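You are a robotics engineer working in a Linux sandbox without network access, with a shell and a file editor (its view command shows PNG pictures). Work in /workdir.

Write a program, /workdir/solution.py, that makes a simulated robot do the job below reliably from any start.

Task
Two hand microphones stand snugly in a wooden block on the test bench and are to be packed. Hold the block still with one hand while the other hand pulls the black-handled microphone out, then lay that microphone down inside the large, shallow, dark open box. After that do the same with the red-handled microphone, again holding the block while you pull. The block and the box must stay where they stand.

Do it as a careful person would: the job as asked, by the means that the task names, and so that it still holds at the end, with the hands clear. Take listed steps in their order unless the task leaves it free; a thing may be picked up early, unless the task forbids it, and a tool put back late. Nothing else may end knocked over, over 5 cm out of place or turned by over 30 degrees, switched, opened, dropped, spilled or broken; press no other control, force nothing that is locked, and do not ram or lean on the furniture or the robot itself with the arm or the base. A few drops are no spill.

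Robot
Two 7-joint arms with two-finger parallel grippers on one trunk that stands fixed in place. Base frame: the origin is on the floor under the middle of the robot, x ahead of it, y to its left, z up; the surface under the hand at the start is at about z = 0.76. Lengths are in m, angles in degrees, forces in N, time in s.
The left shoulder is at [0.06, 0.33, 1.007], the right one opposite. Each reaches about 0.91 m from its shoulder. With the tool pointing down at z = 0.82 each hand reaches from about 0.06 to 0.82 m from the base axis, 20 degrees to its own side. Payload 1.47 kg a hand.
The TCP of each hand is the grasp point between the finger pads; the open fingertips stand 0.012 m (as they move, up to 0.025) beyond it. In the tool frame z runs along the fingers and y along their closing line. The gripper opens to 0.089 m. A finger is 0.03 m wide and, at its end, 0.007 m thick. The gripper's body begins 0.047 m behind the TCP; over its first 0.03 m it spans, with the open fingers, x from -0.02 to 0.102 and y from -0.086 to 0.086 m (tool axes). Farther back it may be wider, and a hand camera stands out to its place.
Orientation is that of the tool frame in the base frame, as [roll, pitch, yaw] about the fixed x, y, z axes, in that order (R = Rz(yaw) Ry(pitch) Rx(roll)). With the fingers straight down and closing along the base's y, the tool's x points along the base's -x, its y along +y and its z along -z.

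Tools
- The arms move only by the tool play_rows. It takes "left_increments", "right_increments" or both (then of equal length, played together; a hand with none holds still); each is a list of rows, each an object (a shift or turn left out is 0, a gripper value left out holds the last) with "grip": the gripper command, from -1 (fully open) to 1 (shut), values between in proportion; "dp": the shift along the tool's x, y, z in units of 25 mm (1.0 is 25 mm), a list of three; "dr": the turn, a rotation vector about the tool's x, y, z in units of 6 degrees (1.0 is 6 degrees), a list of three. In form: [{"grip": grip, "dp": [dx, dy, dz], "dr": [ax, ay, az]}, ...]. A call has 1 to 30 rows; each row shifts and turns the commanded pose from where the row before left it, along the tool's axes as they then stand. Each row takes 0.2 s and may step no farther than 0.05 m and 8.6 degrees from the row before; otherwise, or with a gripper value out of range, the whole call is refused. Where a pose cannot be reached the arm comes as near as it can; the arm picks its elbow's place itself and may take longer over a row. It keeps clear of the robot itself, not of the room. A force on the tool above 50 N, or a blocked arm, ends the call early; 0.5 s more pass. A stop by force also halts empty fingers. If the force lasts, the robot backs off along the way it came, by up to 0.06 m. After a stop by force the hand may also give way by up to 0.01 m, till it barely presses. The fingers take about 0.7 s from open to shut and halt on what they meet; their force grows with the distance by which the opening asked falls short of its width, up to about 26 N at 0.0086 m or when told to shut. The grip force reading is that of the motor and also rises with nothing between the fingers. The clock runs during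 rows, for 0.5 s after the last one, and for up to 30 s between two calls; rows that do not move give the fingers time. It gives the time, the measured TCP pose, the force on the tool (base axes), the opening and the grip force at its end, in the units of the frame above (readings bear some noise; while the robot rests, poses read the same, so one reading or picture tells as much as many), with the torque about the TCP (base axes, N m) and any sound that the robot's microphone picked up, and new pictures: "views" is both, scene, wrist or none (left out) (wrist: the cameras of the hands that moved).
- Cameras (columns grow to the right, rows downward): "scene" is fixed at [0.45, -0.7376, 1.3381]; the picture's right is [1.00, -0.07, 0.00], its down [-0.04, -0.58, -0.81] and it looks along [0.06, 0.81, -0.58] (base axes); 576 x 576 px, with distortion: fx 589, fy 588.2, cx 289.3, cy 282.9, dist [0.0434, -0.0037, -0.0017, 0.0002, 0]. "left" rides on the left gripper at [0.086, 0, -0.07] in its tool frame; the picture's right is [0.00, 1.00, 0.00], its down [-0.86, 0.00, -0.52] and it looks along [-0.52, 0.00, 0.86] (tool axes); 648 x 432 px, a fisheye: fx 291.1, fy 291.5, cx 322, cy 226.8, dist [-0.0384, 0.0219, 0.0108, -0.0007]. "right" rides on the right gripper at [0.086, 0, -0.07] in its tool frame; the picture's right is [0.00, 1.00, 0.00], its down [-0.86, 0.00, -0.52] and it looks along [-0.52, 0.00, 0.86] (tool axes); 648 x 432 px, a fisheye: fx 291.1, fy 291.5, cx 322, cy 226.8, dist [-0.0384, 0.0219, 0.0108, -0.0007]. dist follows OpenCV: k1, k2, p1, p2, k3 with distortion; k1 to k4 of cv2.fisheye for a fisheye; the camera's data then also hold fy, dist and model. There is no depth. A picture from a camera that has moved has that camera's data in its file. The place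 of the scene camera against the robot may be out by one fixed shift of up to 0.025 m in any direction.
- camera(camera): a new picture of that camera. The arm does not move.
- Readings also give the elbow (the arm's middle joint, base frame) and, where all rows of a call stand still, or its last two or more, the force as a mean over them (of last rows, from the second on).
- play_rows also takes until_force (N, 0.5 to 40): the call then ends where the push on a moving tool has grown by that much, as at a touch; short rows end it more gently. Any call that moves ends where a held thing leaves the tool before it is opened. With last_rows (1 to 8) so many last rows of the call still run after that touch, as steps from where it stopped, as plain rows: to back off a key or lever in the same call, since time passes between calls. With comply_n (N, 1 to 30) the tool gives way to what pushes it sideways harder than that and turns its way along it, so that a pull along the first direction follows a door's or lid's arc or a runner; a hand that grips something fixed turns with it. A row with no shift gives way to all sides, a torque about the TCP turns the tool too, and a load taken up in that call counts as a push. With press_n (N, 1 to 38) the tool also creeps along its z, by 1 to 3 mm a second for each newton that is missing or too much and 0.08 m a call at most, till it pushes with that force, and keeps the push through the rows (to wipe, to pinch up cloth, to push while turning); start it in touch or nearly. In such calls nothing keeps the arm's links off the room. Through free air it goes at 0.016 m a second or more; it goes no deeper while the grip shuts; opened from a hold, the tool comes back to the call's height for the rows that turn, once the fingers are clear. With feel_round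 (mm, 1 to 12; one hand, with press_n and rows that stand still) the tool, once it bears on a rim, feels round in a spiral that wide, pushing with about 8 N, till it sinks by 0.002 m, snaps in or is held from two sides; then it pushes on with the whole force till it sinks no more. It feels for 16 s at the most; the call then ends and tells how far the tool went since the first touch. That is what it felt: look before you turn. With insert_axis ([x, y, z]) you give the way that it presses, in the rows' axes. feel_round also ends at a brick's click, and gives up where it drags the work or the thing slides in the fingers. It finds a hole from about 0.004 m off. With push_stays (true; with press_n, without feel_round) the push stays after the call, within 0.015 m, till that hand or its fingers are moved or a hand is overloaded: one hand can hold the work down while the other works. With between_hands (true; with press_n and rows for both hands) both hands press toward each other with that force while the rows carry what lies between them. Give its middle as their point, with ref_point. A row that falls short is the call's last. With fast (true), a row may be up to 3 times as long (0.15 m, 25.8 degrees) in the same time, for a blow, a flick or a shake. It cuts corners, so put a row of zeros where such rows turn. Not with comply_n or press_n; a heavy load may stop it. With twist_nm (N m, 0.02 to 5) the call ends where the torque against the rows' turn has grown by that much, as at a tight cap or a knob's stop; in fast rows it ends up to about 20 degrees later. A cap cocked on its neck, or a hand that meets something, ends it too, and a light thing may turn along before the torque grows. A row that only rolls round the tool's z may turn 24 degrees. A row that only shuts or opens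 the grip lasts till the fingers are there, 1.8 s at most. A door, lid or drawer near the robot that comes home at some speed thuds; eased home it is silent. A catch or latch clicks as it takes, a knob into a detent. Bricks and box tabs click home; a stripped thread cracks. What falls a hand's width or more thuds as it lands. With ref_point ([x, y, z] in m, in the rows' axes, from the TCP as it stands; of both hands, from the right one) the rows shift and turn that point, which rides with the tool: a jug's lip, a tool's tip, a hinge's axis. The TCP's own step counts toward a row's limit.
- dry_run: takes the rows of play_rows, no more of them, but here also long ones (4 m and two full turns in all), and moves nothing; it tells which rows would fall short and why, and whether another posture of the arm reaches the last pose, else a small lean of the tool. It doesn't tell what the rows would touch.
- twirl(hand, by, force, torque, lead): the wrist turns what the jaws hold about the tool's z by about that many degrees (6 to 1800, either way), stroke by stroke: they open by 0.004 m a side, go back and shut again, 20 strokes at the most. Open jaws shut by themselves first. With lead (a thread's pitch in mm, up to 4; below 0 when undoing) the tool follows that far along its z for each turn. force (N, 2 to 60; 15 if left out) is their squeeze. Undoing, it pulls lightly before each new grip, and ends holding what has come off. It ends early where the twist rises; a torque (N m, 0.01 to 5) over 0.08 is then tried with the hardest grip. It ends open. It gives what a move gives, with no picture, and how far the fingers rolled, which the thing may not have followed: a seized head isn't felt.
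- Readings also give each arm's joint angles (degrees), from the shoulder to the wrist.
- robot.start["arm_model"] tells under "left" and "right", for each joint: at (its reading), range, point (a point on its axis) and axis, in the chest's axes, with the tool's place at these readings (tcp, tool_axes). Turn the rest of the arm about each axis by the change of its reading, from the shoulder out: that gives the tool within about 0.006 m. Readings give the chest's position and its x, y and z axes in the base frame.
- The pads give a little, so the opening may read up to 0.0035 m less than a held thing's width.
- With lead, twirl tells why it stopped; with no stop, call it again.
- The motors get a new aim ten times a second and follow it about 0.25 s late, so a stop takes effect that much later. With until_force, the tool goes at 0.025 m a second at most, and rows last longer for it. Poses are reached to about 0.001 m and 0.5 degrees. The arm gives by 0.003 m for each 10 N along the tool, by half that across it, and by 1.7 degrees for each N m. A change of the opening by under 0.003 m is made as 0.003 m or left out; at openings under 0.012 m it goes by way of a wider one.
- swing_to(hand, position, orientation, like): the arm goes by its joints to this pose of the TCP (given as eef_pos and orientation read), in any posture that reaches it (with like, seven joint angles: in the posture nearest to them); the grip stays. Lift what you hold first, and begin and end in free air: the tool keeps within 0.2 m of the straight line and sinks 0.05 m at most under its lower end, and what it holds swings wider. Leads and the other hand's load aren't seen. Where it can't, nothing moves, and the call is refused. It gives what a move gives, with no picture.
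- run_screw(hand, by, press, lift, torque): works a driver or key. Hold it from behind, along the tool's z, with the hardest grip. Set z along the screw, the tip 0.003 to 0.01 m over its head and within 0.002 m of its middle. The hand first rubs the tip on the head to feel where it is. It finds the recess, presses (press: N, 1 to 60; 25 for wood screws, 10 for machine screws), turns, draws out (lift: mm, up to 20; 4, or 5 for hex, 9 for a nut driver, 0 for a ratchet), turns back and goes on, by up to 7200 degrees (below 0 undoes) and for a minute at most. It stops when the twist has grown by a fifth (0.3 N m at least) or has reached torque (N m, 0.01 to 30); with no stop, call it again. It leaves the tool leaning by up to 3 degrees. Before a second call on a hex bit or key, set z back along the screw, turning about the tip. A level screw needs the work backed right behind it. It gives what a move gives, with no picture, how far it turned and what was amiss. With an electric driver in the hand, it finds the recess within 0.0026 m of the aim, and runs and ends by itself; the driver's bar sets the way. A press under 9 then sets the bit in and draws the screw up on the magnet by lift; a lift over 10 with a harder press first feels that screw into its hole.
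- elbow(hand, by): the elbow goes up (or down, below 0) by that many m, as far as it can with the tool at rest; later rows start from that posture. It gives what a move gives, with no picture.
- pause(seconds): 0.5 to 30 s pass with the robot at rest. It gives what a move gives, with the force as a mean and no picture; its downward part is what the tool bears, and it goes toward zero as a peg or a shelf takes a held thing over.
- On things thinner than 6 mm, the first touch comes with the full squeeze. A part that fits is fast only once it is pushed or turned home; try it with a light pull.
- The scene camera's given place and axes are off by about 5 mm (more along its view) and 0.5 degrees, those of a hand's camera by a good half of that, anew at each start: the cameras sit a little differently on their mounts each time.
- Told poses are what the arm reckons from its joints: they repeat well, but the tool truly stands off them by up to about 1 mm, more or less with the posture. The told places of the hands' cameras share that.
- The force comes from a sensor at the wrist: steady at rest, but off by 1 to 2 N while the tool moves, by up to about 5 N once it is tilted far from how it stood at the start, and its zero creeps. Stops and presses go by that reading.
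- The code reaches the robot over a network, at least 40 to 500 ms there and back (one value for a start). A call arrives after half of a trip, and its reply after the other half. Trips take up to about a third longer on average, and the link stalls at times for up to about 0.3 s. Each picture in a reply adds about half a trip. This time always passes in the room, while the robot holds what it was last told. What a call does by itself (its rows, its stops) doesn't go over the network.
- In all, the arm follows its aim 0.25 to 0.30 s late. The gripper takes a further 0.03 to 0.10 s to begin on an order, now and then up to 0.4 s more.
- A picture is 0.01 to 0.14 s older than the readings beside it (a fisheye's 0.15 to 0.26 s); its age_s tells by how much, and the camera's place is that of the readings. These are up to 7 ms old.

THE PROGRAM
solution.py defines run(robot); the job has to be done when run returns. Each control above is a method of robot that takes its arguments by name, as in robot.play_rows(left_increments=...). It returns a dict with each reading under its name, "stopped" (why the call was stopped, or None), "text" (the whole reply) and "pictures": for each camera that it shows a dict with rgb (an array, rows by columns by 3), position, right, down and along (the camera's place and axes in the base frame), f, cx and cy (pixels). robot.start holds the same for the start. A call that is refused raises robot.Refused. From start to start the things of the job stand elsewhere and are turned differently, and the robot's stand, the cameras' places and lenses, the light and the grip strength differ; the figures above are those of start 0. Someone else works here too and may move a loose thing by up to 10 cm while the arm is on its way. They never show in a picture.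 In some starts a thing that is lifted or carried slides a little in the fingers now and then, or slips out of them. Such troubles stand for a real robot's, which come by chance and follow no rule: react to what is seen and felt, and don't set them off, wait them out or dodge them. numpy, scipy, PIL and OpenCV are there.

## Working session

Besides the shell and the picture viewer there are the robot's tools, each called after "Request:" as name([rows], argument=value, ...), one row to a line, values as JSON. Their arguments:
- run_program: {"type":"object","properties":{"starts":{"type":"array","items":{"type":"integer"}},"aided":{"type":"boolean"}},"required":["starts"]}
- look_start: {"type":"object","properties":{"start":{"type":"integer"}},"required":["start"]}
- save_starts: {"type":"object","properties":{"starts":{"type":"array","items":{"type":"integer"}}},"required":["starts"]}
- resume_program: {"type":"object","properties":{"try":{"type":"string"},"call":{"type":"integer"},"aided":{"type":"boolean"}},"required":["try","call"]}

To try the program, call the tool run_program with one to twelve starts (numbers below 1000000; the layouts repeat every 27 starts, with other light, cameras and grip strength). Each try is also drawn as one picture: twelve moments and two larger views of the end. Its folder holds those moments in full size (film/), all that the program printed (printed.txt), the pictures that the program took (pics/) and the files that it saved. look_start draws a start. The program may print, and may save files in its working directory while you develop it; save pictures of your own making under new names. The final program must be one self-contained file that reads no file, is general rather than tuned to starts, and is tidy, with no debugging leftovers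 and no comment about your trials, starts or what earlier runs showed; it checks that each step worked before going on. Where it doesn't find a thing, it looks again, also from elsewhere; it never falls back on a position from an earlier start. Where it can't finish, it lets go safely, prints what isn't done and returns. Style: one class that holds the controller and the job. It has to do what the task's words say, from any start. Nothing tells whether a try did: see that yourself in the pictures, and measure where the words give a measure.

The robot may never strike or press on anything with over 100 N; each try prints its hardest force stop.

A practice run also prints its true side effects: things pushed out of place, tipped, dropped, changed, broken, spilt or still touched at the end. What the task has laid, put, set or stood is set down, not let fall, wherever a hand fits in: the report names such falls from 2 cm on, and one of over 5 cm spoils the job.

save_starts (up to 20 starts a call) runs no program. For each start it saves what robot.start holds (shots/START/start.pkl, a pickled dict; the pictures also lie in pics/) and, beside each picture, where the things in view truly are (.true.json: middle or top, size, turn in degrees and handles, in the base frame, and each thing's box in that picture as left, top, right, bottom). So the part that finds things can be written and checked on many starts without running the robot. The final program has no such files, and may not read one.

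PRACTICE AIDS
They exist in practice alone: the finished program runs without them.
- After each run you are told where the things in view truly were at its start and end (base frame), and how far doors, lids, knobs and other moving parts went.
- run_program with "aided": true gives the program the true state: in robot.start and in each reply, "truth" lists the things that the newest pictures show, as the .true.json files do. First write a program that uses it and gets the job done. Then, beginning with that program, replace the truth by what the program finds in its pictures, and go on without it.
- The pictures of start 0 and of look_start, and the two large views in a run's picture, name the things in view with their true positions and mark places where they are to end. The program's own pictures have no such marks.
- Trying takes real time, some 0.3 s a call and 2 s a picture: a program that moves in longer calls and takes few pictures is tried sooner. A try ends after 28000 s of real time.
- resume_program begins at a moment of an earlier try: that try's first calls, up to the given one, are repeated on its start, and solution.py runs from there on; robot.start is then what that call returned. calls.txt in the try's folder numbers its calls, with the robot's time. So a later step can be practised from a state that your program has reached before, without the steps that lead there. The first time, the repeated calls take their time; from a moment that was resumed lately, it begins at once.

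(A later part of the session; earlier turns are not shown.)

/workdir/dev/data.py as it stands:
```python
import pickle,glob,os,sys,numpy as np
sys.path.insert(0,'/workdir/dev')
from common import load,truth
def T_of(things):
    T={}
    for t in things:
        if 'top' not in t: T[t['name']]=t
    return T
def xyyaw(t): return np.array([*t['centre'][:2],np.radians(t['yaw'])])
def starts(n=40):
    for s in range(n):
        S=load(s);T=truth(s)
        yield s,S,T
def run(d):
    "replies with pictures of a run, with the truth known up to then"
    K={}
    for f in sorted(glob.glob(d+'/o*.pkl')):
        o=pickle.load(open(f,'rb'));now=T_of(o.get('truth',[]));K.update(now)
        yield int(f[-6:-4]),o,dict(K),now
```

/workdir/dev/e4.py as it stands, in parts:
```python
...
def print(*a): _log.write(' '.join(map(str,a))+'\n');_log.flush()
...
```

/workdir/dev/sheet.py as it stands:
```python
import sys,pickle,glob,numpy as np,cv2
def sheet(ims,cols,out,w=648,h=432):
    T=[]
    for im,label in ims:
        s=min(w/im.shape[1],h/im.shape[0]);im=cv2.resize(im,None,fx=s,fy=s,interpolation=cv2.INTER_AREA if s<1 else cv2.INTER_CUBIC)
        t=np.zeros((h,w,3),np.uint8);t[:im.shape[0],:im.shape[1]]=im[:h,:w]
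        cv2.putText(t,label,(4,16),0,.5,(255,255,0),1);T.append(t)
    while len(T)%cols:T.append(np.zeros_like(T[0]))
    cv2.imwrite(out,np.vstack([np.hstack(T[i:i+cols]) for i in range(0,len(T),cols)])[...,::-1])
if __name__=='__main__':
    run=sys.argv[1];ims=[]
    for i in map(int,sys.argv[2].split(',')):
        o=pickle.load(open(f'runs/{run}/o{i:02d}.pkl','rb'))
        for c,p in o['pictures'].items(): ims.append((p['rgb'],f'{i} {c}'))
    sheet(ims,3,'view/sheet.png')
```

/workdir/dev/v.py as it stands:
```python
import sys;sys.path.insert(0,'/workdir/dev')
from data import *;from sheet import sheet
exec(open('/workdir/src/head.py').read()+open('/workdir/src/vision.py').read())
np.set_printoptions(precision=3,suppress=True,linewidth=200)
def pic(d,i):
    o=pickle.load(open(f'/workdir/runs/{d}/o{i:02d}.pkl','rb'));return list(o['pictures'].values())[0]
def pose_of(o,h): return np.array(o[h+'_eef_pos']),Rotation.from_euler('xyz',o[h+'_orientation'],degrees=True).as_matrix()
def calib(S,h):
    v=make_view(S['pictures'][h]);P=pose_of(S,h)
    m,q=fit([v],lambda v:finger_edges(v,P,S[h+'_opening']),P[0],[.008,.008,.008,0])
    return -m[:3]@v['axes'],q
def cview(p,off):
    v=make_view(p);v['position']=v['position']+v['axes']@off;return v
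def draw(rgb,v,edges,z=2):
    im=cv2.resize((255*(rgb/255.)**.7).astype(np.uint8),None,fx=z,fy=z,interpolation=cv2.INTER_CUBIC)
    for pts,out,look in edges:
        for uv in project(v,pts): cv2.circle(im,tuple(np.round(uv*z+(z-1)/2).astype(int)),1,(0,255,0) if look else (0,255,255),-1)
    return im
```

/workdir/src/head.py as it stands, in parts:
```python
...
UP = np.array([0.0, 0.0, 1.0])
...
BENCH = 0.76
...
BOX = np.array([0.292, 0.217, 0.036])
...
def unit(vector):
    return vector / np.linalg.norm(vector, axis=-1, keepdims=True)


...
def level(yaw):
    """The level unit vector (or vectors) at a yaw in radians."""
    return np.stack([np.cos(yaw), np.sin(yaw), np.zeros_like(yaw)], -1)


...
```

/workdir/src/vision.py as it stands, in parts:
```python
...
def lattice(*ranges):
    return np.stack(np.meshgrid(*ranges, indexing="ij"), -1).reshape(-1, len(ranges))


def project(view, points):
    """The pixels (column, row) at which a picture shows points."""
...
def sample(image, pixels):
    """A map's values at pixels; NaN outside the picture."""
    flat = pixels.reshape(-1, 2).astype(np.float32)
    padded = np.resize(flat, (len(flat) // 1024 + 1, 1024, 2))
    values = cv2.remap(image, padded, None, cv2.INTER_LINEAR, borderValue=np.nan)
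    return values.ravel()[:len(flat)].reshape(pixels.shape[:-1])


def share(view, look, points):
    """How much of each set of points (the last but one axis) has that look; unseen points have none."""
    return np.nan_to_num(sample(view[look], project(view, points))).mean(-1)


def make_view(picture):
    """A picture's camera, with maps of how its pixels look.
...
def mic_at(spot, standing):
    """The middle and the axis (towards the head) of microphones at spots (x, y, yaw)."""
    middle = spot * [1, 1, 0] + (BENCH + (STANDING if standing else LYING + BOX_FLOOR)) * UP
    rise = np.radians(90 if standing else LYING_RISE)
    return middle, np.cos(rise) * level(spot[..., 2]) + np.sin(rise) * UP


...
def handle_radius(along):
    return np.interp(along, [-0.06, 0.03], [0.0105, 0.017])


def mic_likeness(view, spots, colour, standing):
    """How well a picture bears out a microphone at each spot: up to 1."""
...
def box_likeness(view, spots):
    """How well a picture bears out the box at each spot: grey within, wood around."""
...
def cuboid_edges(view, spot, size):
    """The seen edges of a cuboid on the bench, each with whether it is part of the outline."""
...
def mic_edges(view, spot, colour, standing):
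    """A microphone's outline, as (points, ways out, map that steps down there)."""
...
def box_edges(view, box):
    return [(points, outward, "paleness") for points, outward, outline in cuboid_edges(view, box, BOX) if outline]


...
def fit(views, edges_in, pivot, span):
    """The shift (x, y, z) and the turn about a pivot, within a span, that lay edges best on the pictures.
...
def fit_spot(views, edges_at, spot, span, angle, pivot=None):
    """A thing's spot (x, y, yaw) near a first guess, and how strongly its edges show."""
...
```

```bash
cd /workdir; ls runs | tail -14; python3 dev/sheet.py 008_start71 0,6,7,8,14,15,16; cat runs/008_start71/log.txt | cut -c1-170 | head -70
```

```text
007_start53
007_start7
008_start54
008_start56
008_start57
008_start61
008_start67
008_start71
008_start73
008_start75
008_start77
008_start78
008_start79
008_start80
t=4.2 swing_to pull/get_ready/swing left p=[0.7766, 0.2335, 1.0398] F=[0.5, -0.5, 0.9] T=[0.14, 0.04, -0.02] w=0.0888 q=[11.0, 51.9, -42.0, 61.6, 100.3, 95.7, -105.7] 
   like [  11.   52.  -43.   62.  101.   96. -106.] off 0.8
t=8.5 swing_to pull/get_ready/swing right p=[0.6796, 0.0647, 1.0401] F=[-0.1, 0.0, -0.8] T=[0.02, -0.12, 0.02] w=0.0888 q=[79.9, 37.9, -54.4, 104.8, 6.0, -9.3, 28.3] 
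   like [ 80.  38. -56. 105.  -1.  -9.  35.] off 7.2
t=None picture 1 pull/check_block left
t=None picture 2 pull/check_block right
t=11.8 play_rows pull/hold_block/move left p=[0.7915, 0.1783, 0.847] F=[0.9, -0.6, 1.5] T=[0.22, 0.08, -0.07] w=0.0888 q=[13.0, 67.9, -34.7, 60.9, 106.4, 86.0, -119.6] 
t=None picture 3 pull/hold_block/check_block left
t=None picture 4 pull/hold_block/check_block right
t=13.9 play_rows pull/hold_block/move left p=[0.7933, 0.1691, 0.8206] F=[0.8, -0.5, 0.4] T=[0.11, 0.04, -0.08] w=0.0888 q=[12.7, 71.0, -33.4, 58.7, 107.1, 84.3, -120.5] 
t=16.6 play_rows pull/hold_block/move left p=[0.8059, 0.1241, 0.8059] F=[1.1, -0.6, 1.0] T=[0.17, 0.1, -0.11] w=0.0888 q=[13.7, 76.1, -31.1, 50.4, 108.1, 79.4, -117.1] 
t=18.3 play_rows pull/hold_block/grip left p=[0.8059, 0.1244, 0.8058] F=[1.9, -0.4, 1.0] T=[0.19, -0.11, -0.2] w=0.07 q=[13.7, 76.0, -31.1, 50.5, 108.1, 79.4, -117.1] 
t=20.4 play_rows pull/move right p=[0.7409, 0.0806, 0.9012] F=[-0.4, 0.1, -0.5] T=[0.01, -0.11, 0.0] w=0.0888 q=[63.7, 60.2, -43.1, 88.3, 9.6, -16.7, 33.3] 
t=None picture 5 pull/check_block right
t=22.1 play_rows pull/grip right p=[0.7408, 0.08, 0.9004] F=[-0.1, 0.0, -0.3] T=[0.01, -0.05, 0.02] w=0.0472 q=[63.8, 60.2, -43.0, 88.4, 9.5, -16.8, 33.3] 
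t=23.1 play_rows pull/move right p=[0.7408, 0.0809, 0.9014] F=[-0.3, -0.1, -0.6] T=[0.02, -0.1, 0.02] w=0.0472 q=[63.8, 60.2, -43.1, 88.2, 9.6, -16.5, 33.3] 
t=26.7 play_rows pull/move right p=[0.8029, 0.0972, 0.8706] F=[-0.3, -0.1, -1.0] T=[0.03, -0.16, 0.03] w=0.0472 q=[51.9, 73.5, -40.0, 62.4, 9.2, -7.4, 34.8] 
t=28.1 play_rows pull/grip right p=[0.8027, 0.0972, 0.871] F=[0.2, -0.5, -0.7] T=[0.06, -0.17, 0.05] w=0.0344 q=[52.0, 73.5, -40.0, 62.5, 9.2, -7.4, 34.8] 
   inhand black [-0.0081 -0.      0.0156 -0.0003]
   inhand red h [-0.0078  0.0602  0.016  -0.0003]
t=30.6 play_rows pull/move right p=[0.8027, 0.0971, 0.935] F=[-0.1, -0.1, -3.2] T=[0.01, -0.06, 0.02] w=0.0344 q=[51.4, 64.7, -37.7, 65.4, 0.4, -3.8, 37.2] 
t=32.3 play_rows pull/move right p=[0.7252, 0.0763, 0.9359] F=[0.1, 0.2, -3.3] T=[-0.01, -0.06, 0.01] w=0.0344 q=[67.5, 54.4, -46.5, 94.2, 3.3, -16.1, 37.8] 
t=38.7 play_rows lay/move right p=[0.438, -0.3341, 0.8951] F=[-0.5, 0.0, -2.6] T=[-0.01, -0.05, 0.02] w=0.0344 q=[20.9, 1.4, -15.4, 126.4, -11.0, 70.2, -26.5] 
t=None picture 6 lay/check_box right
t=None picture 7 lay/check_box scene
t=41.5 play_rows lay/move right p=[0.4372, -0.3333, 0.8241] F=[-0.8, -0.1, -3.0] T=[-0.01, -0.09, 0.02] w=0.0344 q=[20.1, 8.9, -15.1, 130.8, -9.9, 58.6, -25.5] 
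t=44.5 play_rows lay/touch right p=[0.4373, -0.3342, 0.7965] F=[0.0, 0.3, -2.8] T=[-0.06, 0.02, 0.01] w=0.0344 q=[19.5, 12.5, -14.8, 131.7, -9.4, 54.2, -25.5] stopped in 
t=45.7 play_rows lay/grip right p=[0.4376, -0.3341, 0.7966] F=[-0.2, 0.6, -0.2] T=[-0.08, -0.02, 0.03] w=0.0524 q=[19.6, 12.5, -14.8, 131.7, -9.4, 54.2, -25.5] 
t=47.4 play_rows lay/move right p=[0.4371, -0.334, 0.8941] F=[-0.1, 0.1, -0.6] T=[-0.02, 0.01, 0.01] w=0.0524 q=[19.8, 1.3, -14.4, 126.7, -10.9, 70.1, -26.1] 
t=48.8 play_rows lay/grip right p=[0.4372, -0.334, 0.8939] F=[0.0, 0.1, -0.4] T=[-0.02, 0.02, 0.01] w=0.0888 q=[19.8, 1.4, -14.4, 126.6, -10.9, 70.1, -26.1] 
t=None picture 8 lay/find_lying right
t=51.1 play_rows lay/rise/move right p=[0.4372, -0.3344, 1.0214] F=[0.1, -0.1, 0.1] T=[0.02, 0.02, 0.0] w=0.0888 q=[19.7, -5.2, -13.0, 112.4, -11.3, 90.7, -28.2] 
t=52.3 play_rows leave_block/grip left p=[0.8062, 0.1243, 0.8057] F=[0.9, -0.4, 0.9] T=[0.15, 0.08, -0.09] w=0.0884 q=[13.7, 76.1, -31.0, 50.4, 108.1, 79.2, -117.2] 
t=53.9 play_rows leave_block/move left p=[0.787, 0.1966, 0.8331] F=[0.9, -0.8, 0.8] T=[0.16, 0.08, -0.07] w=0.0884 q=[10.0, 68.2, -31.9, 61.2, 103.9, 86.2, -121.3] 
t=54.8 play_rows leave_block/grip left p=[0.7871, 0.1968, 0.8329] F=[0.7, -0.4, 0.6] T=[0.12, 0.06, -0.06] w=0.0884 q=[10.0, 68.3, -31.9, 61.0, 103.8, 86.2, -121.2] 
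t=57.2 play_rows leave_block/rise/move left p=[0.7865, 0.1971, 1.0198] F=[0.9, -0.6, 1.0] T=[0.17, 0.07, -0.08] w=0.0884 q=[12.5, 53.1, -37.9, 61.0, 99.6, 90.8, -106.3] 
t=59.4 swing_to pull/get_ready/swing left p=[0.778, 0.2333, 1.0398] F=[0.8, -0.4, 1.4] T=[0.23, 0.07, -0.07] w=0.0884 q=[10.7, 52.3, -41.8, 61.0, 100.7, 95.8, -105.6] 
   like [  11.   52.  -43.   61.  101.   96. -106.] off 0.8
t=62.8 swing_to pull/get_ready/swing right p=[0.6955, 0.0068, 1.0398] F=[-0.2, -0.5, -0.2] T=[0.04, -0.05, 0.08] w=0.0888 q=[-22.2, 35.7, 62.7, 99.9, -115.0, 32.6, 95.6] 
   like [ -23.   37.   65.  100. -116.   34.   95.] off 2.0
t=None picture 9 pull/check_block left
t=None picture 10 pull/check_block right
t=66.1 play_rows pull/hold_block/move left p=[0.7923, 0.178, 0.8463] F=[1.1, -0.5, 0.8] T=[0.14, 0.07, -0.1] w=0.0884 q=[13.0, 67.8, -34.4, 60.9, 106.1, 85.5, -119.4] 
t=None picture 11 pull/hold_block/check_block left
t=None picture 12 pull/hold_block/check_block right
t=68.0 play_rows pull/hold_block/move left p=[0.7953, 0.1683, 0.8214] F=[0.3, -0.8, 1.2] T=[0.19, 0.06, 0.0] w=0.0884 q=[12.3, 71.3, -32.8, 57.9, 107.1, 84.1, -120.1] 
t=70.8 play_rows pull/hold_block/move left p=[0.8056, 0.1229, 0.8039] F=[0.7, -0.7, 0.9] T=[0.17, 0.07, -0.05] w=0.0884 q=[13.9, 75.9, -30.8, 50.8, 107.8, 78.9, -117.2] 
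t=72.7 play_rows pull/hold_block/grip left p=[0.8058, 0.1233, 0.8043] F=[1.5, -0.5, 1.2] T=[0.26, 0.12, -0.19] w=0.07 q=[13.9, 75.9, -30.8, 50.8, 107.8, 78.8, -117.2] 
t=74.9 play_rows pull/move right p=[0.7574, 0.0213, 0.9005] F=[-0.7, 0.0, -0.2] T=[0.01, -0.1, 0.0] w=0.0888 q=[-10.0, 57.7, 52.8, 85.5, -135.4, 34.9, 103.5] 
t=None picture 13 pull/check_block right
t=76.6 play_rows pull/grip right p=[0.757, 0.0211, 0.9002] F=[-0.2, -0.2, -0.9] T=[0.03, -0.13, 0.03] w=0.0464 q=[-10.1, 57.7, 52.8, 85.6, -135.3, 34.9, 103.5] 
t=77.5 play_rows pull/move right p=[0.7574, 0.0223, 0.9012] F=[-0.6, -0.3, -0.6] T=[0.03, -0.12, 0.04] w=0.0464 q=[-9.9, 57.7, 52.8, 85.4, -135.1, 34.9, 103.3] 
t=81.1 play_rows pull/move right p=[0.8178, 0.0382, 0.871] F=[-0.4, -0.3, -0.3] T=[0.03, -0.08, 0.05] w=0.0464 q=[-0.9, 71.6, 50.3, 62.1, -131.8, 28.9, 92.7] 
t=82.5 play_rows pull/grip right p=[0.8178, 0.0381, 0.8715] F=[-0.4, -0.2, -0.3] T=[0.02, -0.08, 0.05] w=0.0344 q=[-0.8, 71.5, 50.3, 62.2, -131.8, 29.2, 92.9] 
!!SLID red h [-0.0078  0.0602  0.016  -0.0003] [-0.0083  0.0001  0.0166 -0.0003] t 82.5
t=85.0 play_rows pull/move right p=[0.8176, 0.038, 0.9353] F=[-0.2, -0.5, -3.1] T=[0.02, -0.05, 0.07] w=0.0352 q=[-3.2, 66.5, 53.8, 64.7, -124.1, 30.3, 84.9] 
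!!SLID red h [-0.0083  0.0001  0.0166 -0.0003] [-0.0158  0.0008  0.0189  0.0017] t 85.0
t=87.3 play_rows pull/move right p=[0.7419, 0.0184, 0.9369] F=[-0.4, -0.3, -3.2] T=[0.03, -0.08, 0.05] w=0.0352 q=[-12.9, 52.0, 55.1, 90.2, -130.5, 35.0, 101.6] 
t=93.2 play_rows lay/move right p=[0.3872, -0.2683, 0.8954] F=[-0.3, 0.1, -3.3] T=[-0.02, -0.02, 0.02] w=0.0352 q=[-77.8, 36.8, 102.0, 131.2, -36.5, 84.4, 9.7] 
t=None picture 14 lay/check_box right
t=None picture 15 lay/check_box scene
t=96.1 play_rows lay/move right p=[0.3894, -0.2709, 0.8241] F=[-0.5, -0.2, -3.0] T=[0.04, -0.06, 0.01] w=0.0352 q=[-68.3, 37.2, 87.3, 135.0, -42.9, 74.5, 11.9] 
t=99.0 play_rows lay/touch right p=[0.3898, -0.2708, 0.7981] F=[-0.3, 0.0, -2.8] T=[0.0, -0.03, 0.01] w=0.0352 q=[-64.1, 37.9, 81.3, 135.8, -45.6, 70.9, 13.4] stopped in 
t=101.0 play_rows lay/grip right p=[0.3899, -0.2708, 0.7981] F=[-0.2, -0.1, -0.3] T=[0.02, -0.02, 0.01] w=0.0512 q=[-64.1, 37.9, 81.3, 135.7, -45.6, 70.9, 13.4] 
t=102.7 play_rows lay/move right p=[0.3893, -0.2704, 0.8942] F=[0.0, 0.3, -0.1] T=[-0.03, 0.0, 0.01] w=0.0516 q=[-78.3, 35.3, 101.9, 131.4, -36.1, 83.4, 8.5] 
t=104.1 play_rows lay/grip right p=[0.3892, -0.2705, 0.8938] F=[-0.3, 0.2, -0.3] T=[-0.04, -0.03, 0.02] w=0.0888 q=[-78.1, 35.2, 101.7, 131.3, -36.1, 83.5, 8.4] 
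t=None picture 16 lay/find_lying right
t=106.4 play_rows lay/rise/move right p=[0.3885, -0.2704, 1.02] F=[-0.4, -0.4, -0.4] T=[0.04, -0.02, -0.01] w=0.0888 q=[-83.7, 35.7, 116.9, 117.2, -29.6, 102.5, 6.3] 
t=107.6 play_rows leave_block/grip left p=[0.8058, 0.1234, 0.8042] F=[0.9, -0.7, 0.8] T=[0.15, 0.06, -0.07] w=0.0884 q=[13.8, 75.8, -30.7, 50.9, 107.7, 78.8, -117.3] 
t=109.2 play_rows leave_block/move left p=[0.7865, 0.1959, 0.8318] F=[0.9, -1.0, 0.5] T=[0.12, 0.06, -0.08] w=0.0884 q=[10.2, 67.9, -31.5, 61.7, 103.6, 85.7, -121.4] 
```

View /workdir/view/sheet.png

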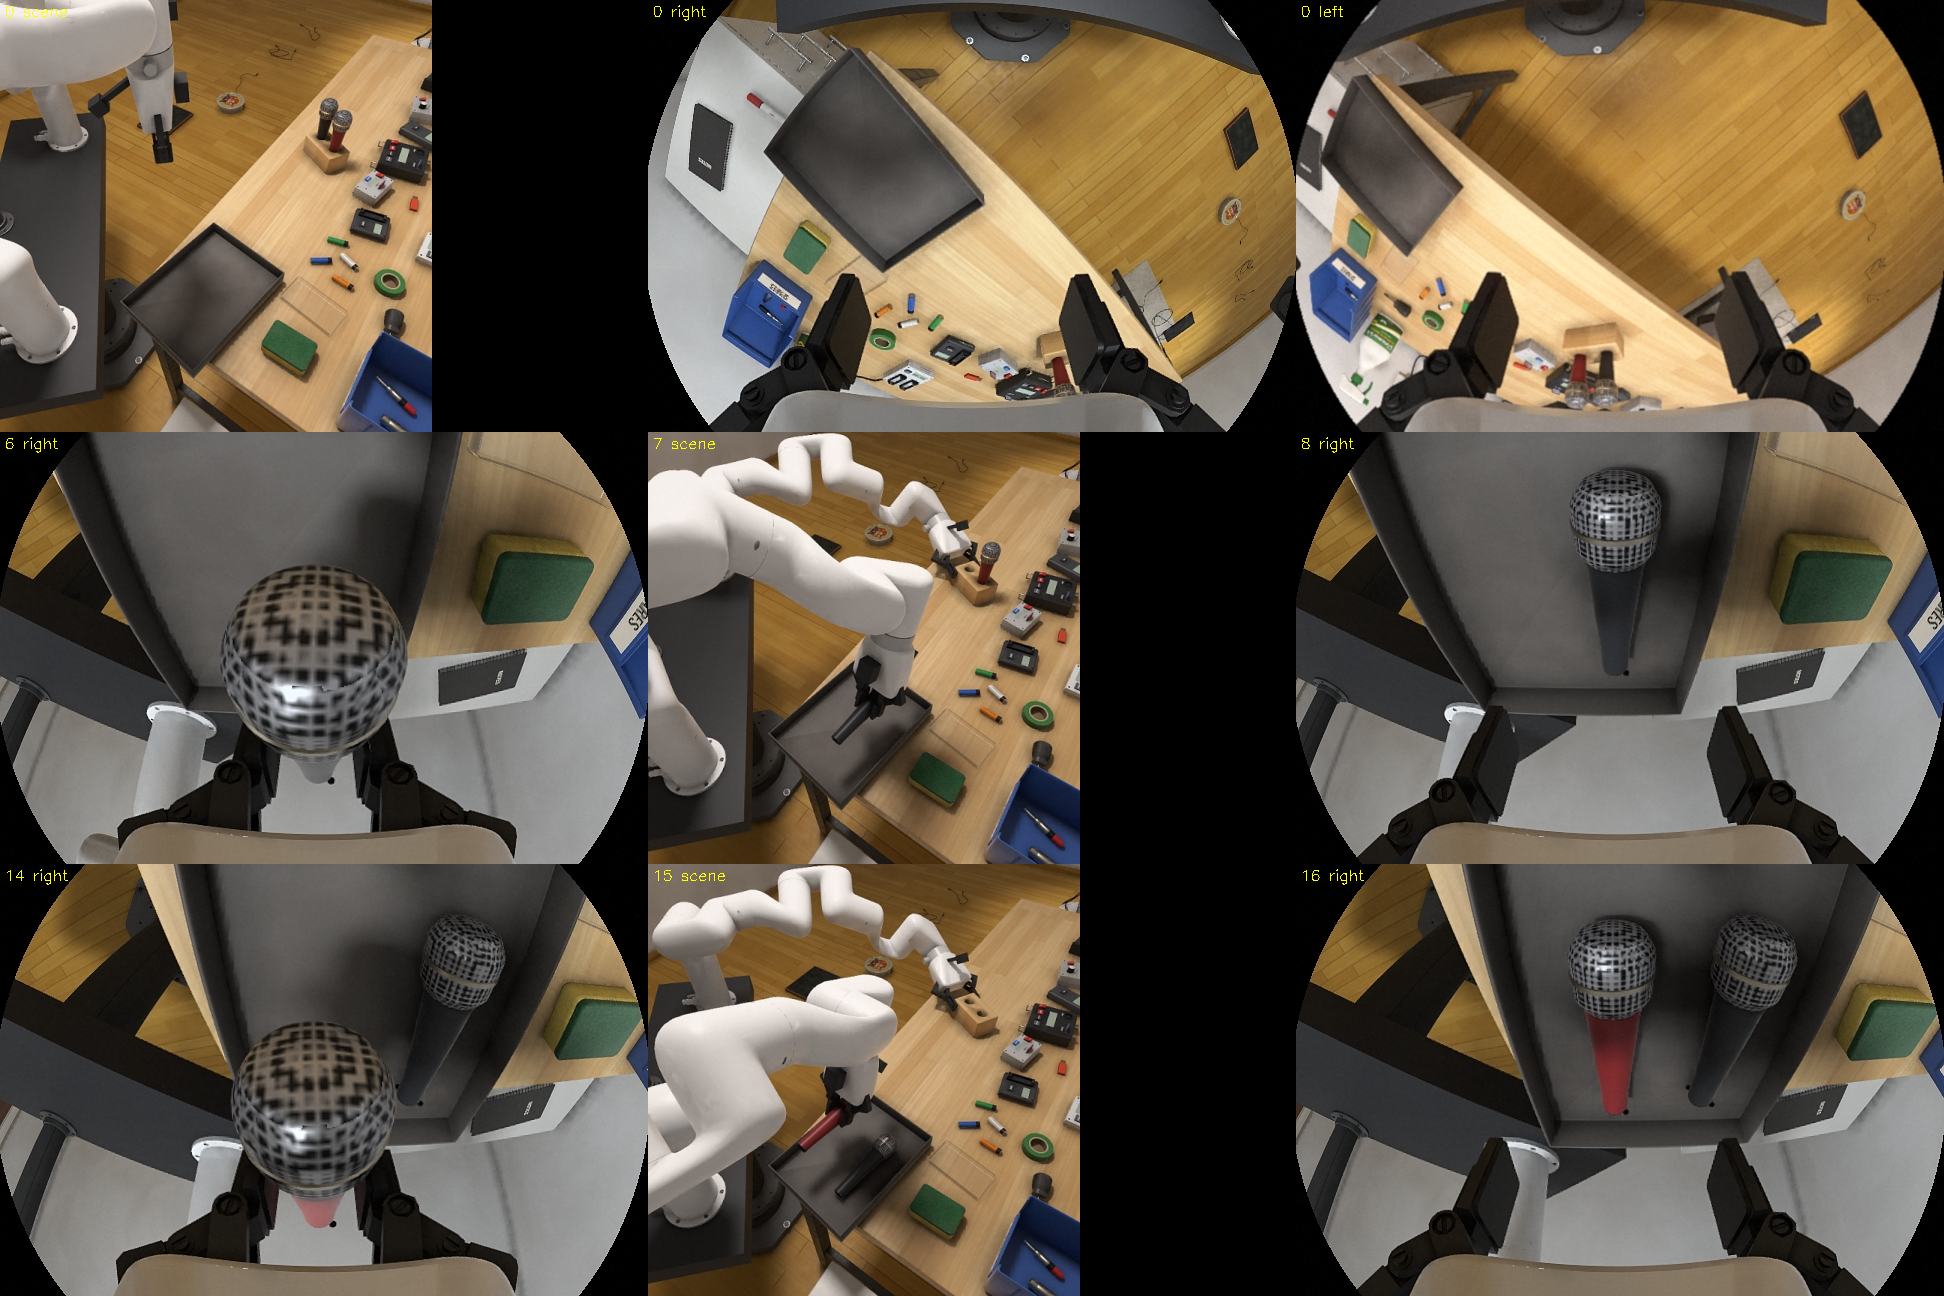

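```bash
cd /workdir/dev; cat > t_mesh.py <<'E'
from v import *
ims=[]
for d,i in (('008_start71',16),('008_start71',15),('008_start57',8),('008_start75',15),('008_start80',16),('008_start61',14)):
    p=pic(d,i);v=make_view(p)
    m=np.nan_to_num(np.stack([v['red'],v['mesh'],v['black']],-1))
    ims+=[(p['rgb'],d+str(i)),((255*m).astype(np.uint8),'')]
sheet(ims,4,'/workdir/view/sheet.png',486,324)
E
python3 t_mesh.py
cat > t_box2.py <<'E'
from v import *
import time
def box_edges2(view,box):
    return [(p,o,'paleness' if ol else None) for p,o,ol in cuboid_edges(view,box,BOX)]+[(p,o,None) for p,o,ol in cuboid_edges(view,box,BOX) if ol]
E={};ims=[]
er=lambda s,b:[np.linalg.norm((s-b)[:2])*1000,abs(np.degrees((s[2]-b[2]+np.pi/2)%np.pi-np.pi/2))]
rng=np.random.default_rng(0)
for d in sorted(glob.glob('/workdir/runs/008_*')):
    R=list(run(d));b=xyyaw(R[0][2]['flat gift box']);S=R[0][1]
    off={h:calib(S,h)[0] for h in('left','right')}
    v=make_view(S['pictures']['scene'])
    m,q=fit([v],lambda v:box_edges(v,b),b*[1,1,0],[.04,.04,0,0]);off['scene']=-m[:3]@v['axes'];print(d[-2:],m,q)
    by={i:(o,K) for i,o,K,now in R}
    for grp in ((6,7),(14,15),(7,),(15,)):
        if grp[-1] not in by or 'lay' not in by[grp[-1]][0]['who']: continue
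        P=[(c,p) for i in grp for c,p in by[i][0]['pictures'].items()];V=[cview(p,off[c]) for c,p in P]
        G=b+rng.uniform(-1,1,3)*[.01,.01,.08]+lattice(np.arange(-.14,.141,.02),np.arange(-.14,.141,.02),np.radians(np.arange(-40,41,10)))
        L=np.array([box_likeness(v,G) for v in V]);i=L.sum(0).argmax()
        s1,q1=fit_spot(V,box_edges,G[i],.04,12);s2,q2=fit_spot(V,box_edges2,G[i],.04,12)
        E.setdefault(grp,[]).append([*er(G[i],b),*er(s1,b),*er(s2,b),L[:,i].max(),q1,q2])
for k,v in E.items():
    v=np.array(v);print(k,len(v),'med',np.median(v,0),'\n    max',v.max(0)[:6],'min',v.min(0)[6:])
E
python3 t_box2.py
```

```text
54 [ 0.009 -0.014  0.     0.   ] 0.351044193390877
56 [-0.012 -0.02   0.     0.   ] 0.46911024278210056
57 [-0.004  0.006  0.     0.   ] 0.36769337807932206
61 [ 0.003 -0.006  0.     0.   ] 0.41130358173001197
67 [ 0.005 -0.005  0.     0.   ] 0.3650150606709142
71 [-0.002  0.005  0.     0.   ] 0.3084151360296434
73 [-0.018 -0.006  0.     0.   ] 0.4259650630335654
75 [-0.006  0.015  0.     0.   ] 0.3074784432688067
77 [-0.002 -0.026  0.     0.   ] 0.38824256773917903
78 [ 0.02  -0.009  0.     0.   ] 0.39573534073368194
79 [ 0.004 -0.007  0.     0.   ] 0.39687922693067984
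80 [-0.015  0.009  0.     0.   ] 0.4710360803911763
(6, 7) 12 med [14.661  3.663  2.225  0.284  3.88   0.347  0.803  0.284  0.339] 
    max [28.487  6.021 15.302  1.478 11.269  0.869] min [0.592 0.218 0.272]
(14, 15) 10 med [26.593  3.119  0.989  0.533  4.21   0.552  0.734  0.296  0.326] 
    max [44.925  8.423  5.644  1.366 11.481  1.679] min [0.575 0.177 0.255]
(7,) 12 med [11.857  3.394  3.403  0.419  5.439  0.309  0.847  0.335  0.394] 
    max [27.518  7.637 17.67   1.561 20.892  1.461] min [0.534 0.232 0.282]
(15,) 10 med [12.297  4.071  0.801  0.547  4.422  0.547  0.835  0.349  0.374] 
    max [40.561 15.441 12.63   2.541 20.581  0.9  ] min [0.618 0.134 0.263]
```

View /workdir/view/sheet.png

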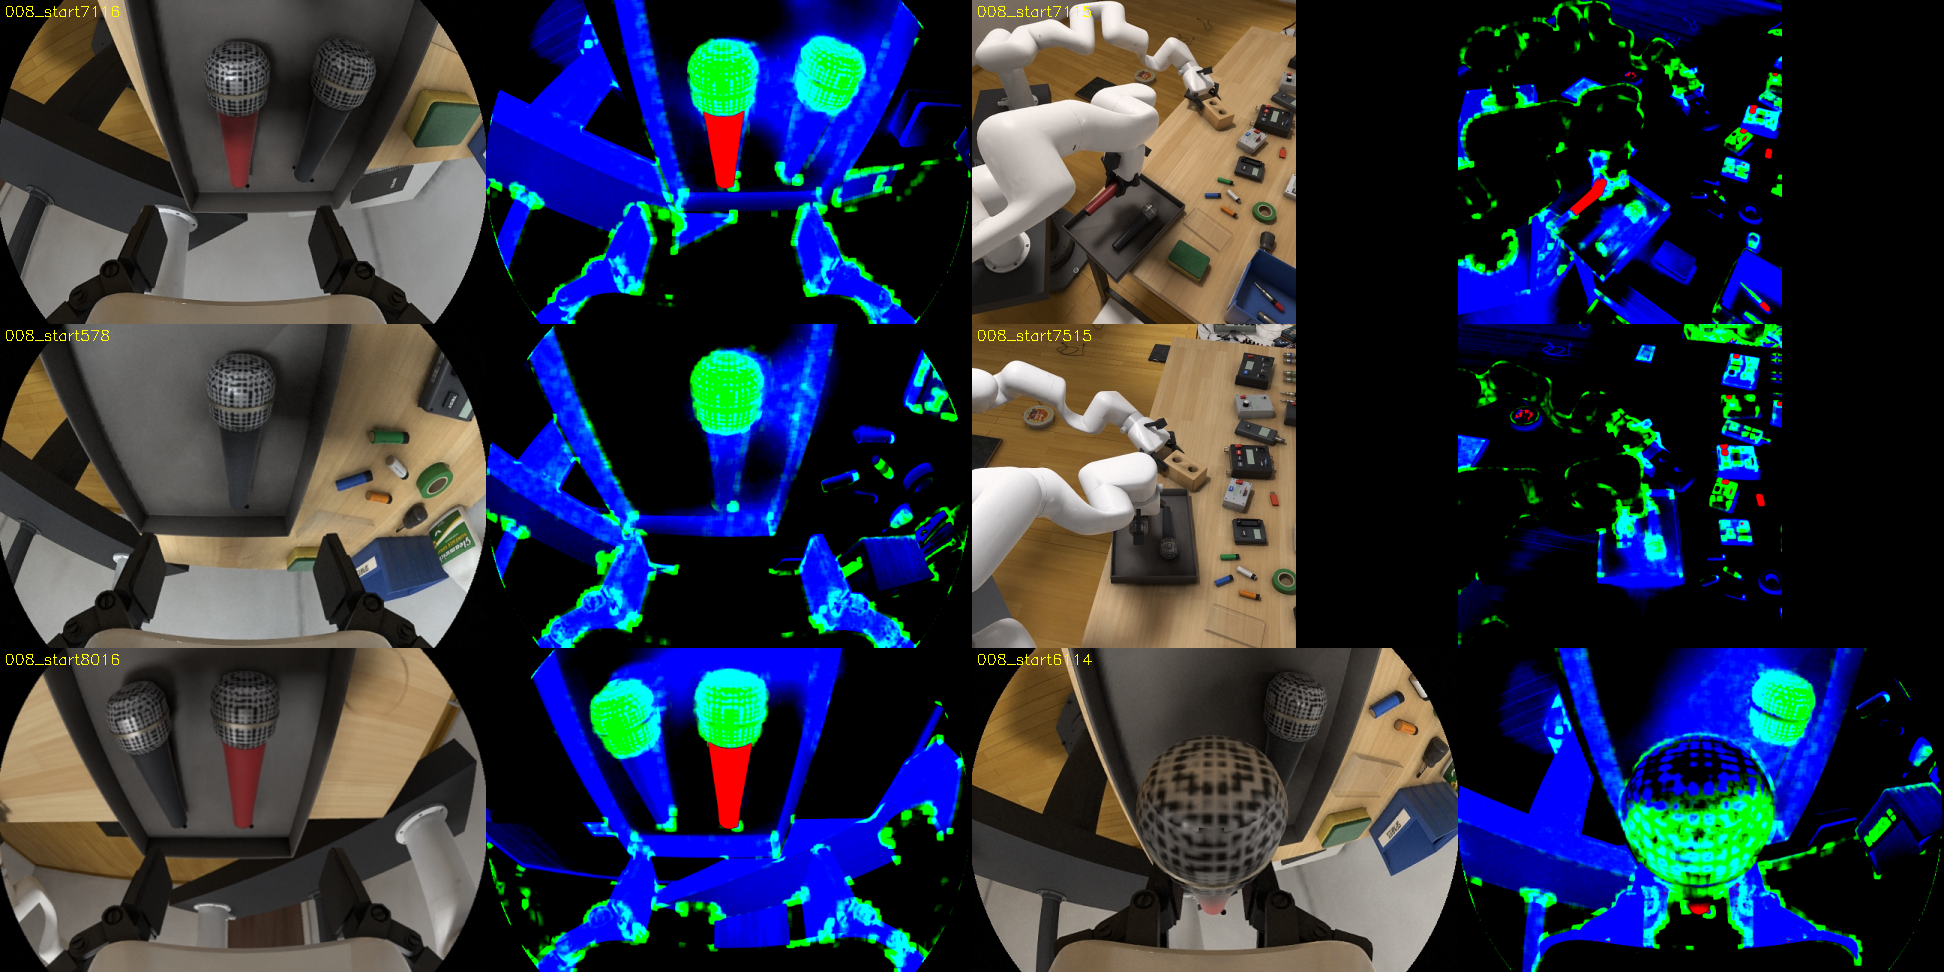

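```bash
cd /workdir/dev; cat > t_lie.py <<'E'
from v import *
import time
E={};ims=[]
er=lambda s,b:[np.linalg.norm((s-b)[:2])*1000,abs(np.degrees((s[2]-b[2]+np.pi)%(2*np.pi)-np.pi))]
def search(V,c,around,span):
    H=lattice(np.arange(-span,span,.008),np.arange(-span,span,.008),[0.])+around*[1,1,0]
    ring=.012*level(np.radians(np.arange(0,360,60)))
    h=sum(share(v,'mesh',(H+(BENCH+.026)*UP)[:,None]+ring) for v in V)
    H=H[np.argsort(-h)[:400]];yaws=np.radians(np.arange(0,360,10))
    G=(H[:,None]+np.outer(yaws,UP)-.057*level(yaws)).reshape(-1,3)
    L=np.array([mic_likeness(v,G,c,False) for v in V]);sc=L.sum(0);i=sc.argmax()
    j=np.where(np.linalg.norm((G-G[i])[:,:2],axis=1)>.04,sc,-9).argmax()
    return G[i],L[:,i].max(),L[:,j].max()
for d in sorted(glob.glob('/workdir/runs/008_*')):
    R=list(run(d));b=xyyaw(R[0][2]['flat gift box']);S=R[0][1]
    off={h:calib(S,h)[0] for h in('left','right')}
    v=make_view(S['pictures']['scene'])
    m,q=fit([v],lambda v:box_edges(v,b),b*[1,1,0],[.04,.04,0,0]);off['scene']=-m[:3]@v['axes']
    by={i:(o,K) for i,o,K,now in R}
    for grp,c in (((8,),'black'),((8,),'red'),((16,),'red'),((16,),'black'),((15,),'black')):
        if grp[-1] not in by or 'lay' not in by[grp[-1]][0]['who']: continue
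        P=[(cam,p) for i in grp for cam,p in by[i][0]['pictures'].items()];V=[cview(p,off[cam]) for cam,p in P]
        t=by[grp[-1]][1][c+' hand microphone'];T=xyyaw(t)
        t0=time.time();g,q,q2=search(V,c,b,.4)
        s,st=fit_spot(V,lambda v,s:mic_edges(v,s,c,False),g,.015,20)
        if d.endswith('71'):print(t,g,s)
        E.setdefault((grp,c),[]).append([*er(g,T),*er(s,T),q,q2,st,time.time()-t0])
        if c=='black' and len(ims)<12 and grp!=(8,): ims.append((draw(P[0][1]['rgb'],V[0],mic_edges(V[0],s,c,False),1),d[-2:]))
for k,v in E.items():
    v=np.array(v);print(k,len(v),'med',np.median(v,0),'\n    max',v.max(0),'min',v.min(0)[4:])
sheet(ims,4,'/workdir/view/sheet.png',486,324)
E
python3 t_lie.py
```

```text
{'name': 'black hand microphone', 'centre': [0.428, -0.342, 0.783], 'size': [0.047, 0.047, 0.17], 'yaw': -53.0, 'tilt': 85, 'foot_top_z': [0.752, 0.814]} [ 0.415 -0.355  0.698] [ 0.408 -0.357  0.628]
{'name': 'red hand microphone', 'centre': [0.829, 0.041, 0.857], 'size': [0.047, 0.047, 0.17], 'yaw': -75.0, 'tilt': 0, 'foot_top_z': [0.772, 0.942]} [ 0.511 -0.281  3.84 ] [ 0.508 -0.267  3.973]
{'name': 'red hand microphone', 'centre': [0.372, -0.284, 0.783], 'size': [0.047, 0.047, 0.17], 'yaw': -53.0, 'tilt': 85, 'foot_top_z': [0.752, 0.814]} [ 0.375 -0.283  0.698] [ 0.371 -0.282  0.664]
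{'name': 'black hand microphone', 'centre': [0.428, -0.342, 0.783], 'size': [0.047, 0.047, 0.17], 'yaw': -53.0, 'tilt': 85, 'foot_top_z': [0.752, 0.814]} [-0.043 -0.035  5.934] [-0.053 -0.029  5.888]
{'name': 'black hand microphone', 'centre': [0.428, -0.342, 0.783], 'size': [0.047, 0.047, 0.17], 'yaw': -53.0, 'tilt': 85, 'foot_top_z': [0.752, 0.814]} [ 0.503 -0.219  2.443] [ 0.511 -0.224  2.337]
((8,), 'black') 12 med [ 8.578 88.     3.356 89.3    0.853  0.777  0.302  0.068] 
    max [419.753  95.    417.115  90.667   0.903   0.843   0.405   0.072] min [0.794 0.693 0.256 0.064]
((8,), 'red') 12 med [243.121  95.    232.898  89.575   0.25    0.25    0.184   0.069] 
    max [663.593 175.    652.764 168.967   0.646   0.591   0.237   0.08 ] min [0.25  0.247 0.116 0.063]
((16,), 'red') 10 med [ 5.39  88.     1.755 90.492  0.993  0.563  0.429  0.066] 
    max [10.621 93.     3.105 91.65   1.     0.67   0.48   0.079] min [0.943 0.553 0.397 0.063]
((16,), 'black') 10 med [12.604 91.     4.162 91.075  0.841  0.819  0.253  0.067] 
    max [562.123 155.    574.295 172.833   0.957   0.881   0.334   0.074] min [0.737 0.715 0.16  0.059]
((15,), 'black') 10 med [156.871 101.    152.532  93.108   0.832   0.782   0.321   0.065] 
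    max [412.496 172.    414.339 179.533   0.962   0.863   0.523   0.074] min [0.758 0.716 0.275 0.061]
```

View /workdir/view/sheet.png

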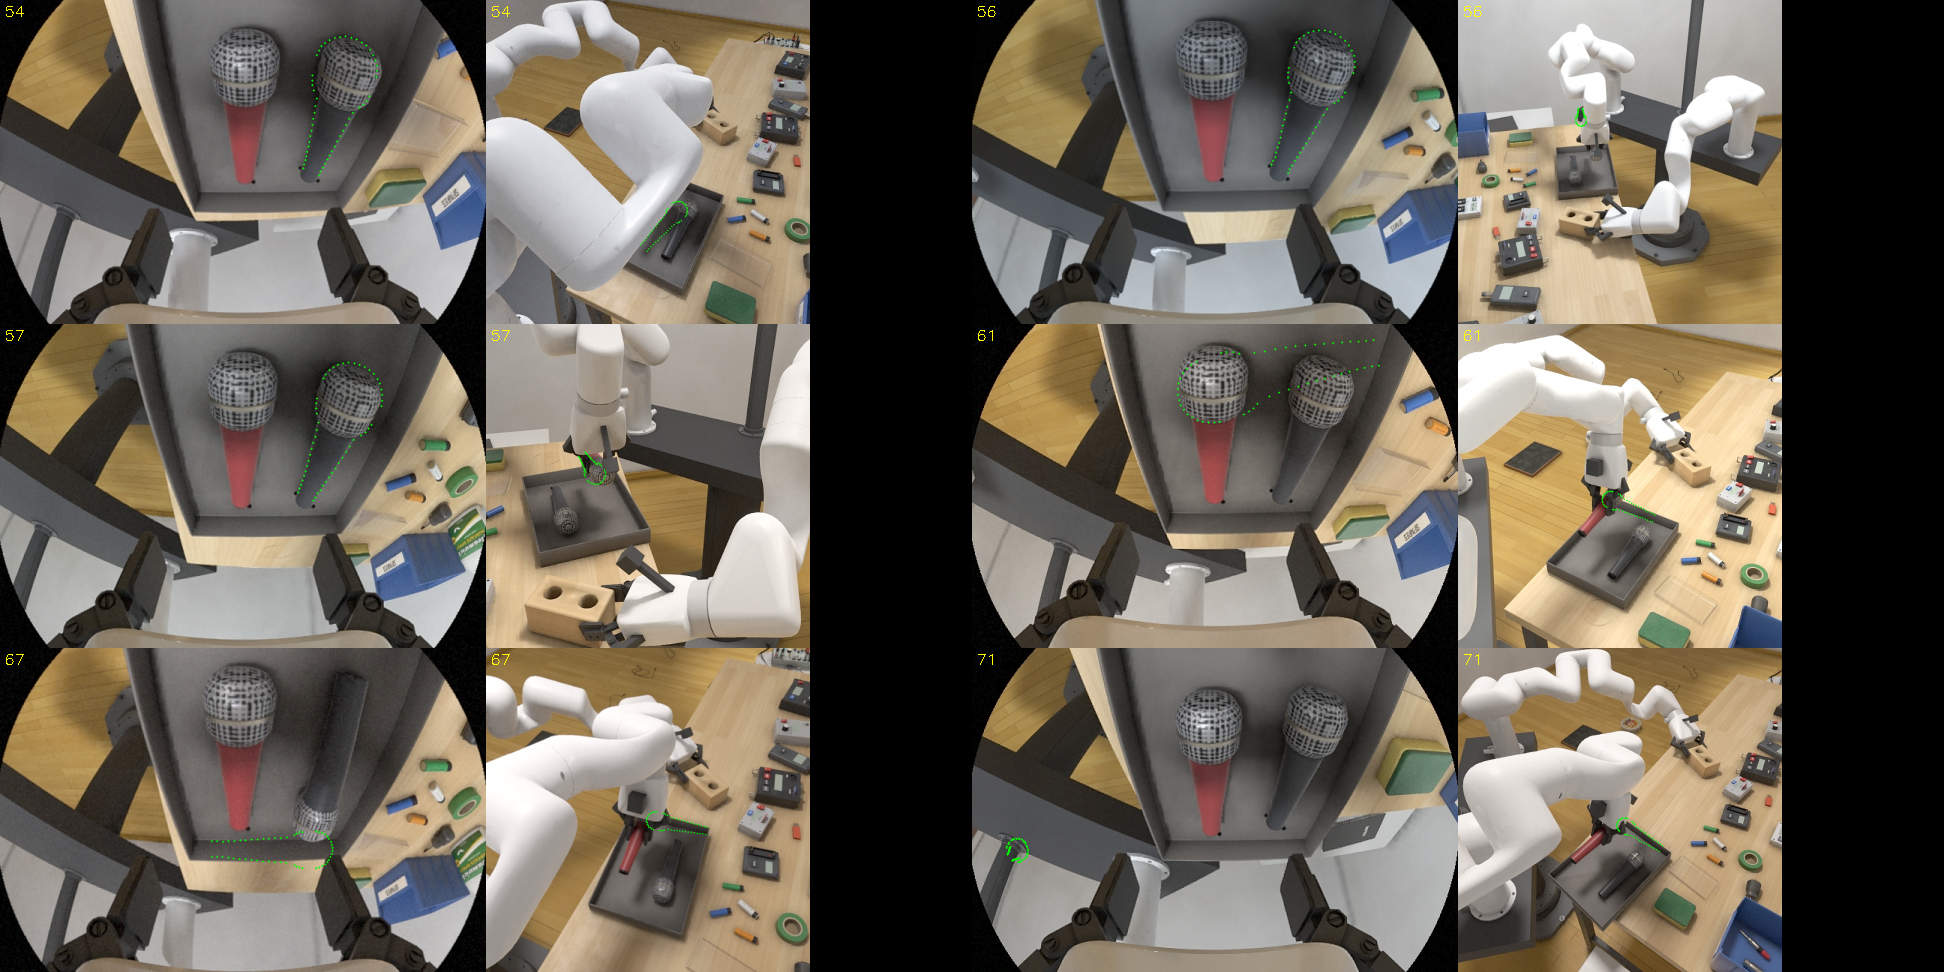

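```bash
cd /workdir/dev; cat > t_lie2.py <<'E'
from v import *
import time
E={};ims=[]
er=lambda s,b:[np.linalg.norm((s-b)[:2])*1000,abs(np.degrees((s[2]-b[2]+np.pi/2)%(np.pi)-np.pi/2))]
def head_likeness(view,head,axis):
    ray=unit(head-view['position']);side=unit(np.cross(axis,ray))
    angles=np.radians(np.arange(0,360,45))[:,None]
    spokes=np.cos(angles)*np.cross(ray,side)+np.sin(angles)*side
    return share(view,'mesh',head+.019*spokes)/2+share(view,'mesh',head+.008*spokes[:,::2])/2-share(view,'mesh',head+.037*spokes)
def handle_likeness(view,middle,axis,colour,standing):
    along=np.linspace(-0.028,0.0,3)[:,None] if standing else np.linspace(-0.075,0.01,6)[:,None]
    spine=middle+along*axis;side=unit(np.cross(axis,spine-view['position']));r=handle_radius(along)
    look='redness' if colour=='red' else 'darkness'
    at=lambda off:sample(view[look],project(view,spine+off*side))
    con=[np.nan_to_num(np.clip(at(s*.4*r)-at(s*(r+.007)),-1,1)).mean(-1) for s in (-1,1)]
    return .4*share(view,colour,spine)+.3*(con[0]+con[1])-share(view,'mesh',spine)*.3
def lk(view,spots,colour,standing):
    middle,axis=(part[:,None] for part in mic_at(spots,standing))
    a,b=head_likeness(view,middle+.056*axis,axis),handle_likeness(view,middle,axis,colour,standing)
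    return .5*np.minimum(a,b)+.25*(a+b)
def search(V,c,around,span):
    H=lattice(np.arange(-span,span,.006),np.arange(-span,span,.006),[0.])+around*[1,1,0]
    h=sum(head_likeness(v,(H+(BENCH+.026)*UP)[:,None],level(0.)) for v in V)
    H=H[np.argsort(-h)[:300]];yaws=np.radians(np.arange(0,360,5))
    G=(H[:,None]+np.outer(yaws,UP)-.056*level(yaws)).reshape(-1,3)
    L=np.array([lk(v,G,c,False) for v in V]);sc=L.sum(0);i=sc.argmax()
    j=np.where(np.linalg.norm((G-G[i])[:,:2],axis=1)>.04,sc,-9).argmax()
    return G[i],L[:,i].max(),L[:,j].max()
if __name__=='__main__':
  for d in sorted(glob.glob('/workdir/runs/008_*')):
    R=list(run(d));b=xyyaw(R[0][2]['flat gift box']);S=R[0][1]
    off={h:calib(S,h)[0] for h in('left','right')}
    v=make_view(S['pictures']['scene'])
    m,q=fit([v],lambda v:box_edges(v,b),b*[1,1,0],[.04,.04,0,0]);off['scene']=-m[:3]@v['axes']
    by={i:(o,K) for i,o,K,now in R}
    for grp,c in (((8,),'black'),((8,),'red'),((16,),'red'),((16,),'black'),((15,),'black'),((14,15),'black')):
        if grp[-1] not in by or 'lay' not in by[grp[-1]][0]['who']: continue
        P=[(cam,p) for i in grp for cam,p in by[i][0]['pictures'].items()];V=[cview(p,off[cam]) for cam,p in P]
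        t=by[grp[-1]][1][c+' hand microphone'];T=xyyaw(t)+[0,0,np.pi/2]
        t0=time.time();g,q,q2=search(V,c,b,.4)
        s,st=fit_spot(V,lambda v,s:mic_edges(v,s,c,False),g,.008,8)
        E.setdefault((grp,c),[]).append([*er(g,T),*er(s,T),q,q2,st,time.time()-t0])
        if c=='black' and len(ims)<12 and max(er(s,T))>7: ims.append((draw(P[0][1]['rgb'],V[0],mic_edges(V[0],s,c,False),1),d[-2:]+str(grp)+str(np.round(er(s,T)))))
  for k,v in E.items():
    v=np.array(v);print(k,len(v),'med',np.median(v,0),'\n    max',v.max(0),'min',v.min(0)[4:])
  sheet(ims,4,'/workdir/view/sheet.png',486,324)
E
python3 t_lie2.py
```

```text
((8,), 'black') 12 med [3.155 2.    2.637 0.547 0.914 0.696 0.294 0.135] 
    max [ 9.411 89.     3.617 89.507  0.971  0.772  0.406  0.154] min [0.861 0.655 0.266 0.123]
((8,), 'red') 12 med [430.457  17.5   437.147  16.62    0.425   0.367   0.201   0.137] 
    max [712.041  70.    712.913  77.727   0.688   0.503   0.289   0.159] min [0.271 0.269 0.086 0.127]
((16,), 'red') 10 med [6.188 2.    1.854 0.757 0.987 0.484 0.426 0.137] 
    max [11.103  5.     3.547  1.427  1.     0.549  0.479  0.147] min [0.936 0.46  0.396 0.128]
((16,), 'black') 10 med [4.723 2.    2.914 1.037 0.889 0.759 0.257 0.136] 
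    max [8.387 5.    6.724 4.48  0.992 0.848 0.333 0.168] min [0.784 0.689 0.204 0.131]
((15,), 'black') 10 med [226.188  27.5   224.129  28.487   0.793   0.738   0.291   0.136] 
    max [410.786  81.    414.319  87.027   0.842   0.809   0.514   0.147] min [0.737 0.653 0.202 0.113]
((14, 15), 'black') 10 med [18.914 17.    18.771 19.097  0.719  0.627  0.16   0.267] 
    max [42.658 33.    45.75  40.4    0.816  0.694  0.284  0.284] min [0.541 0.522 0.128 0.227]
```

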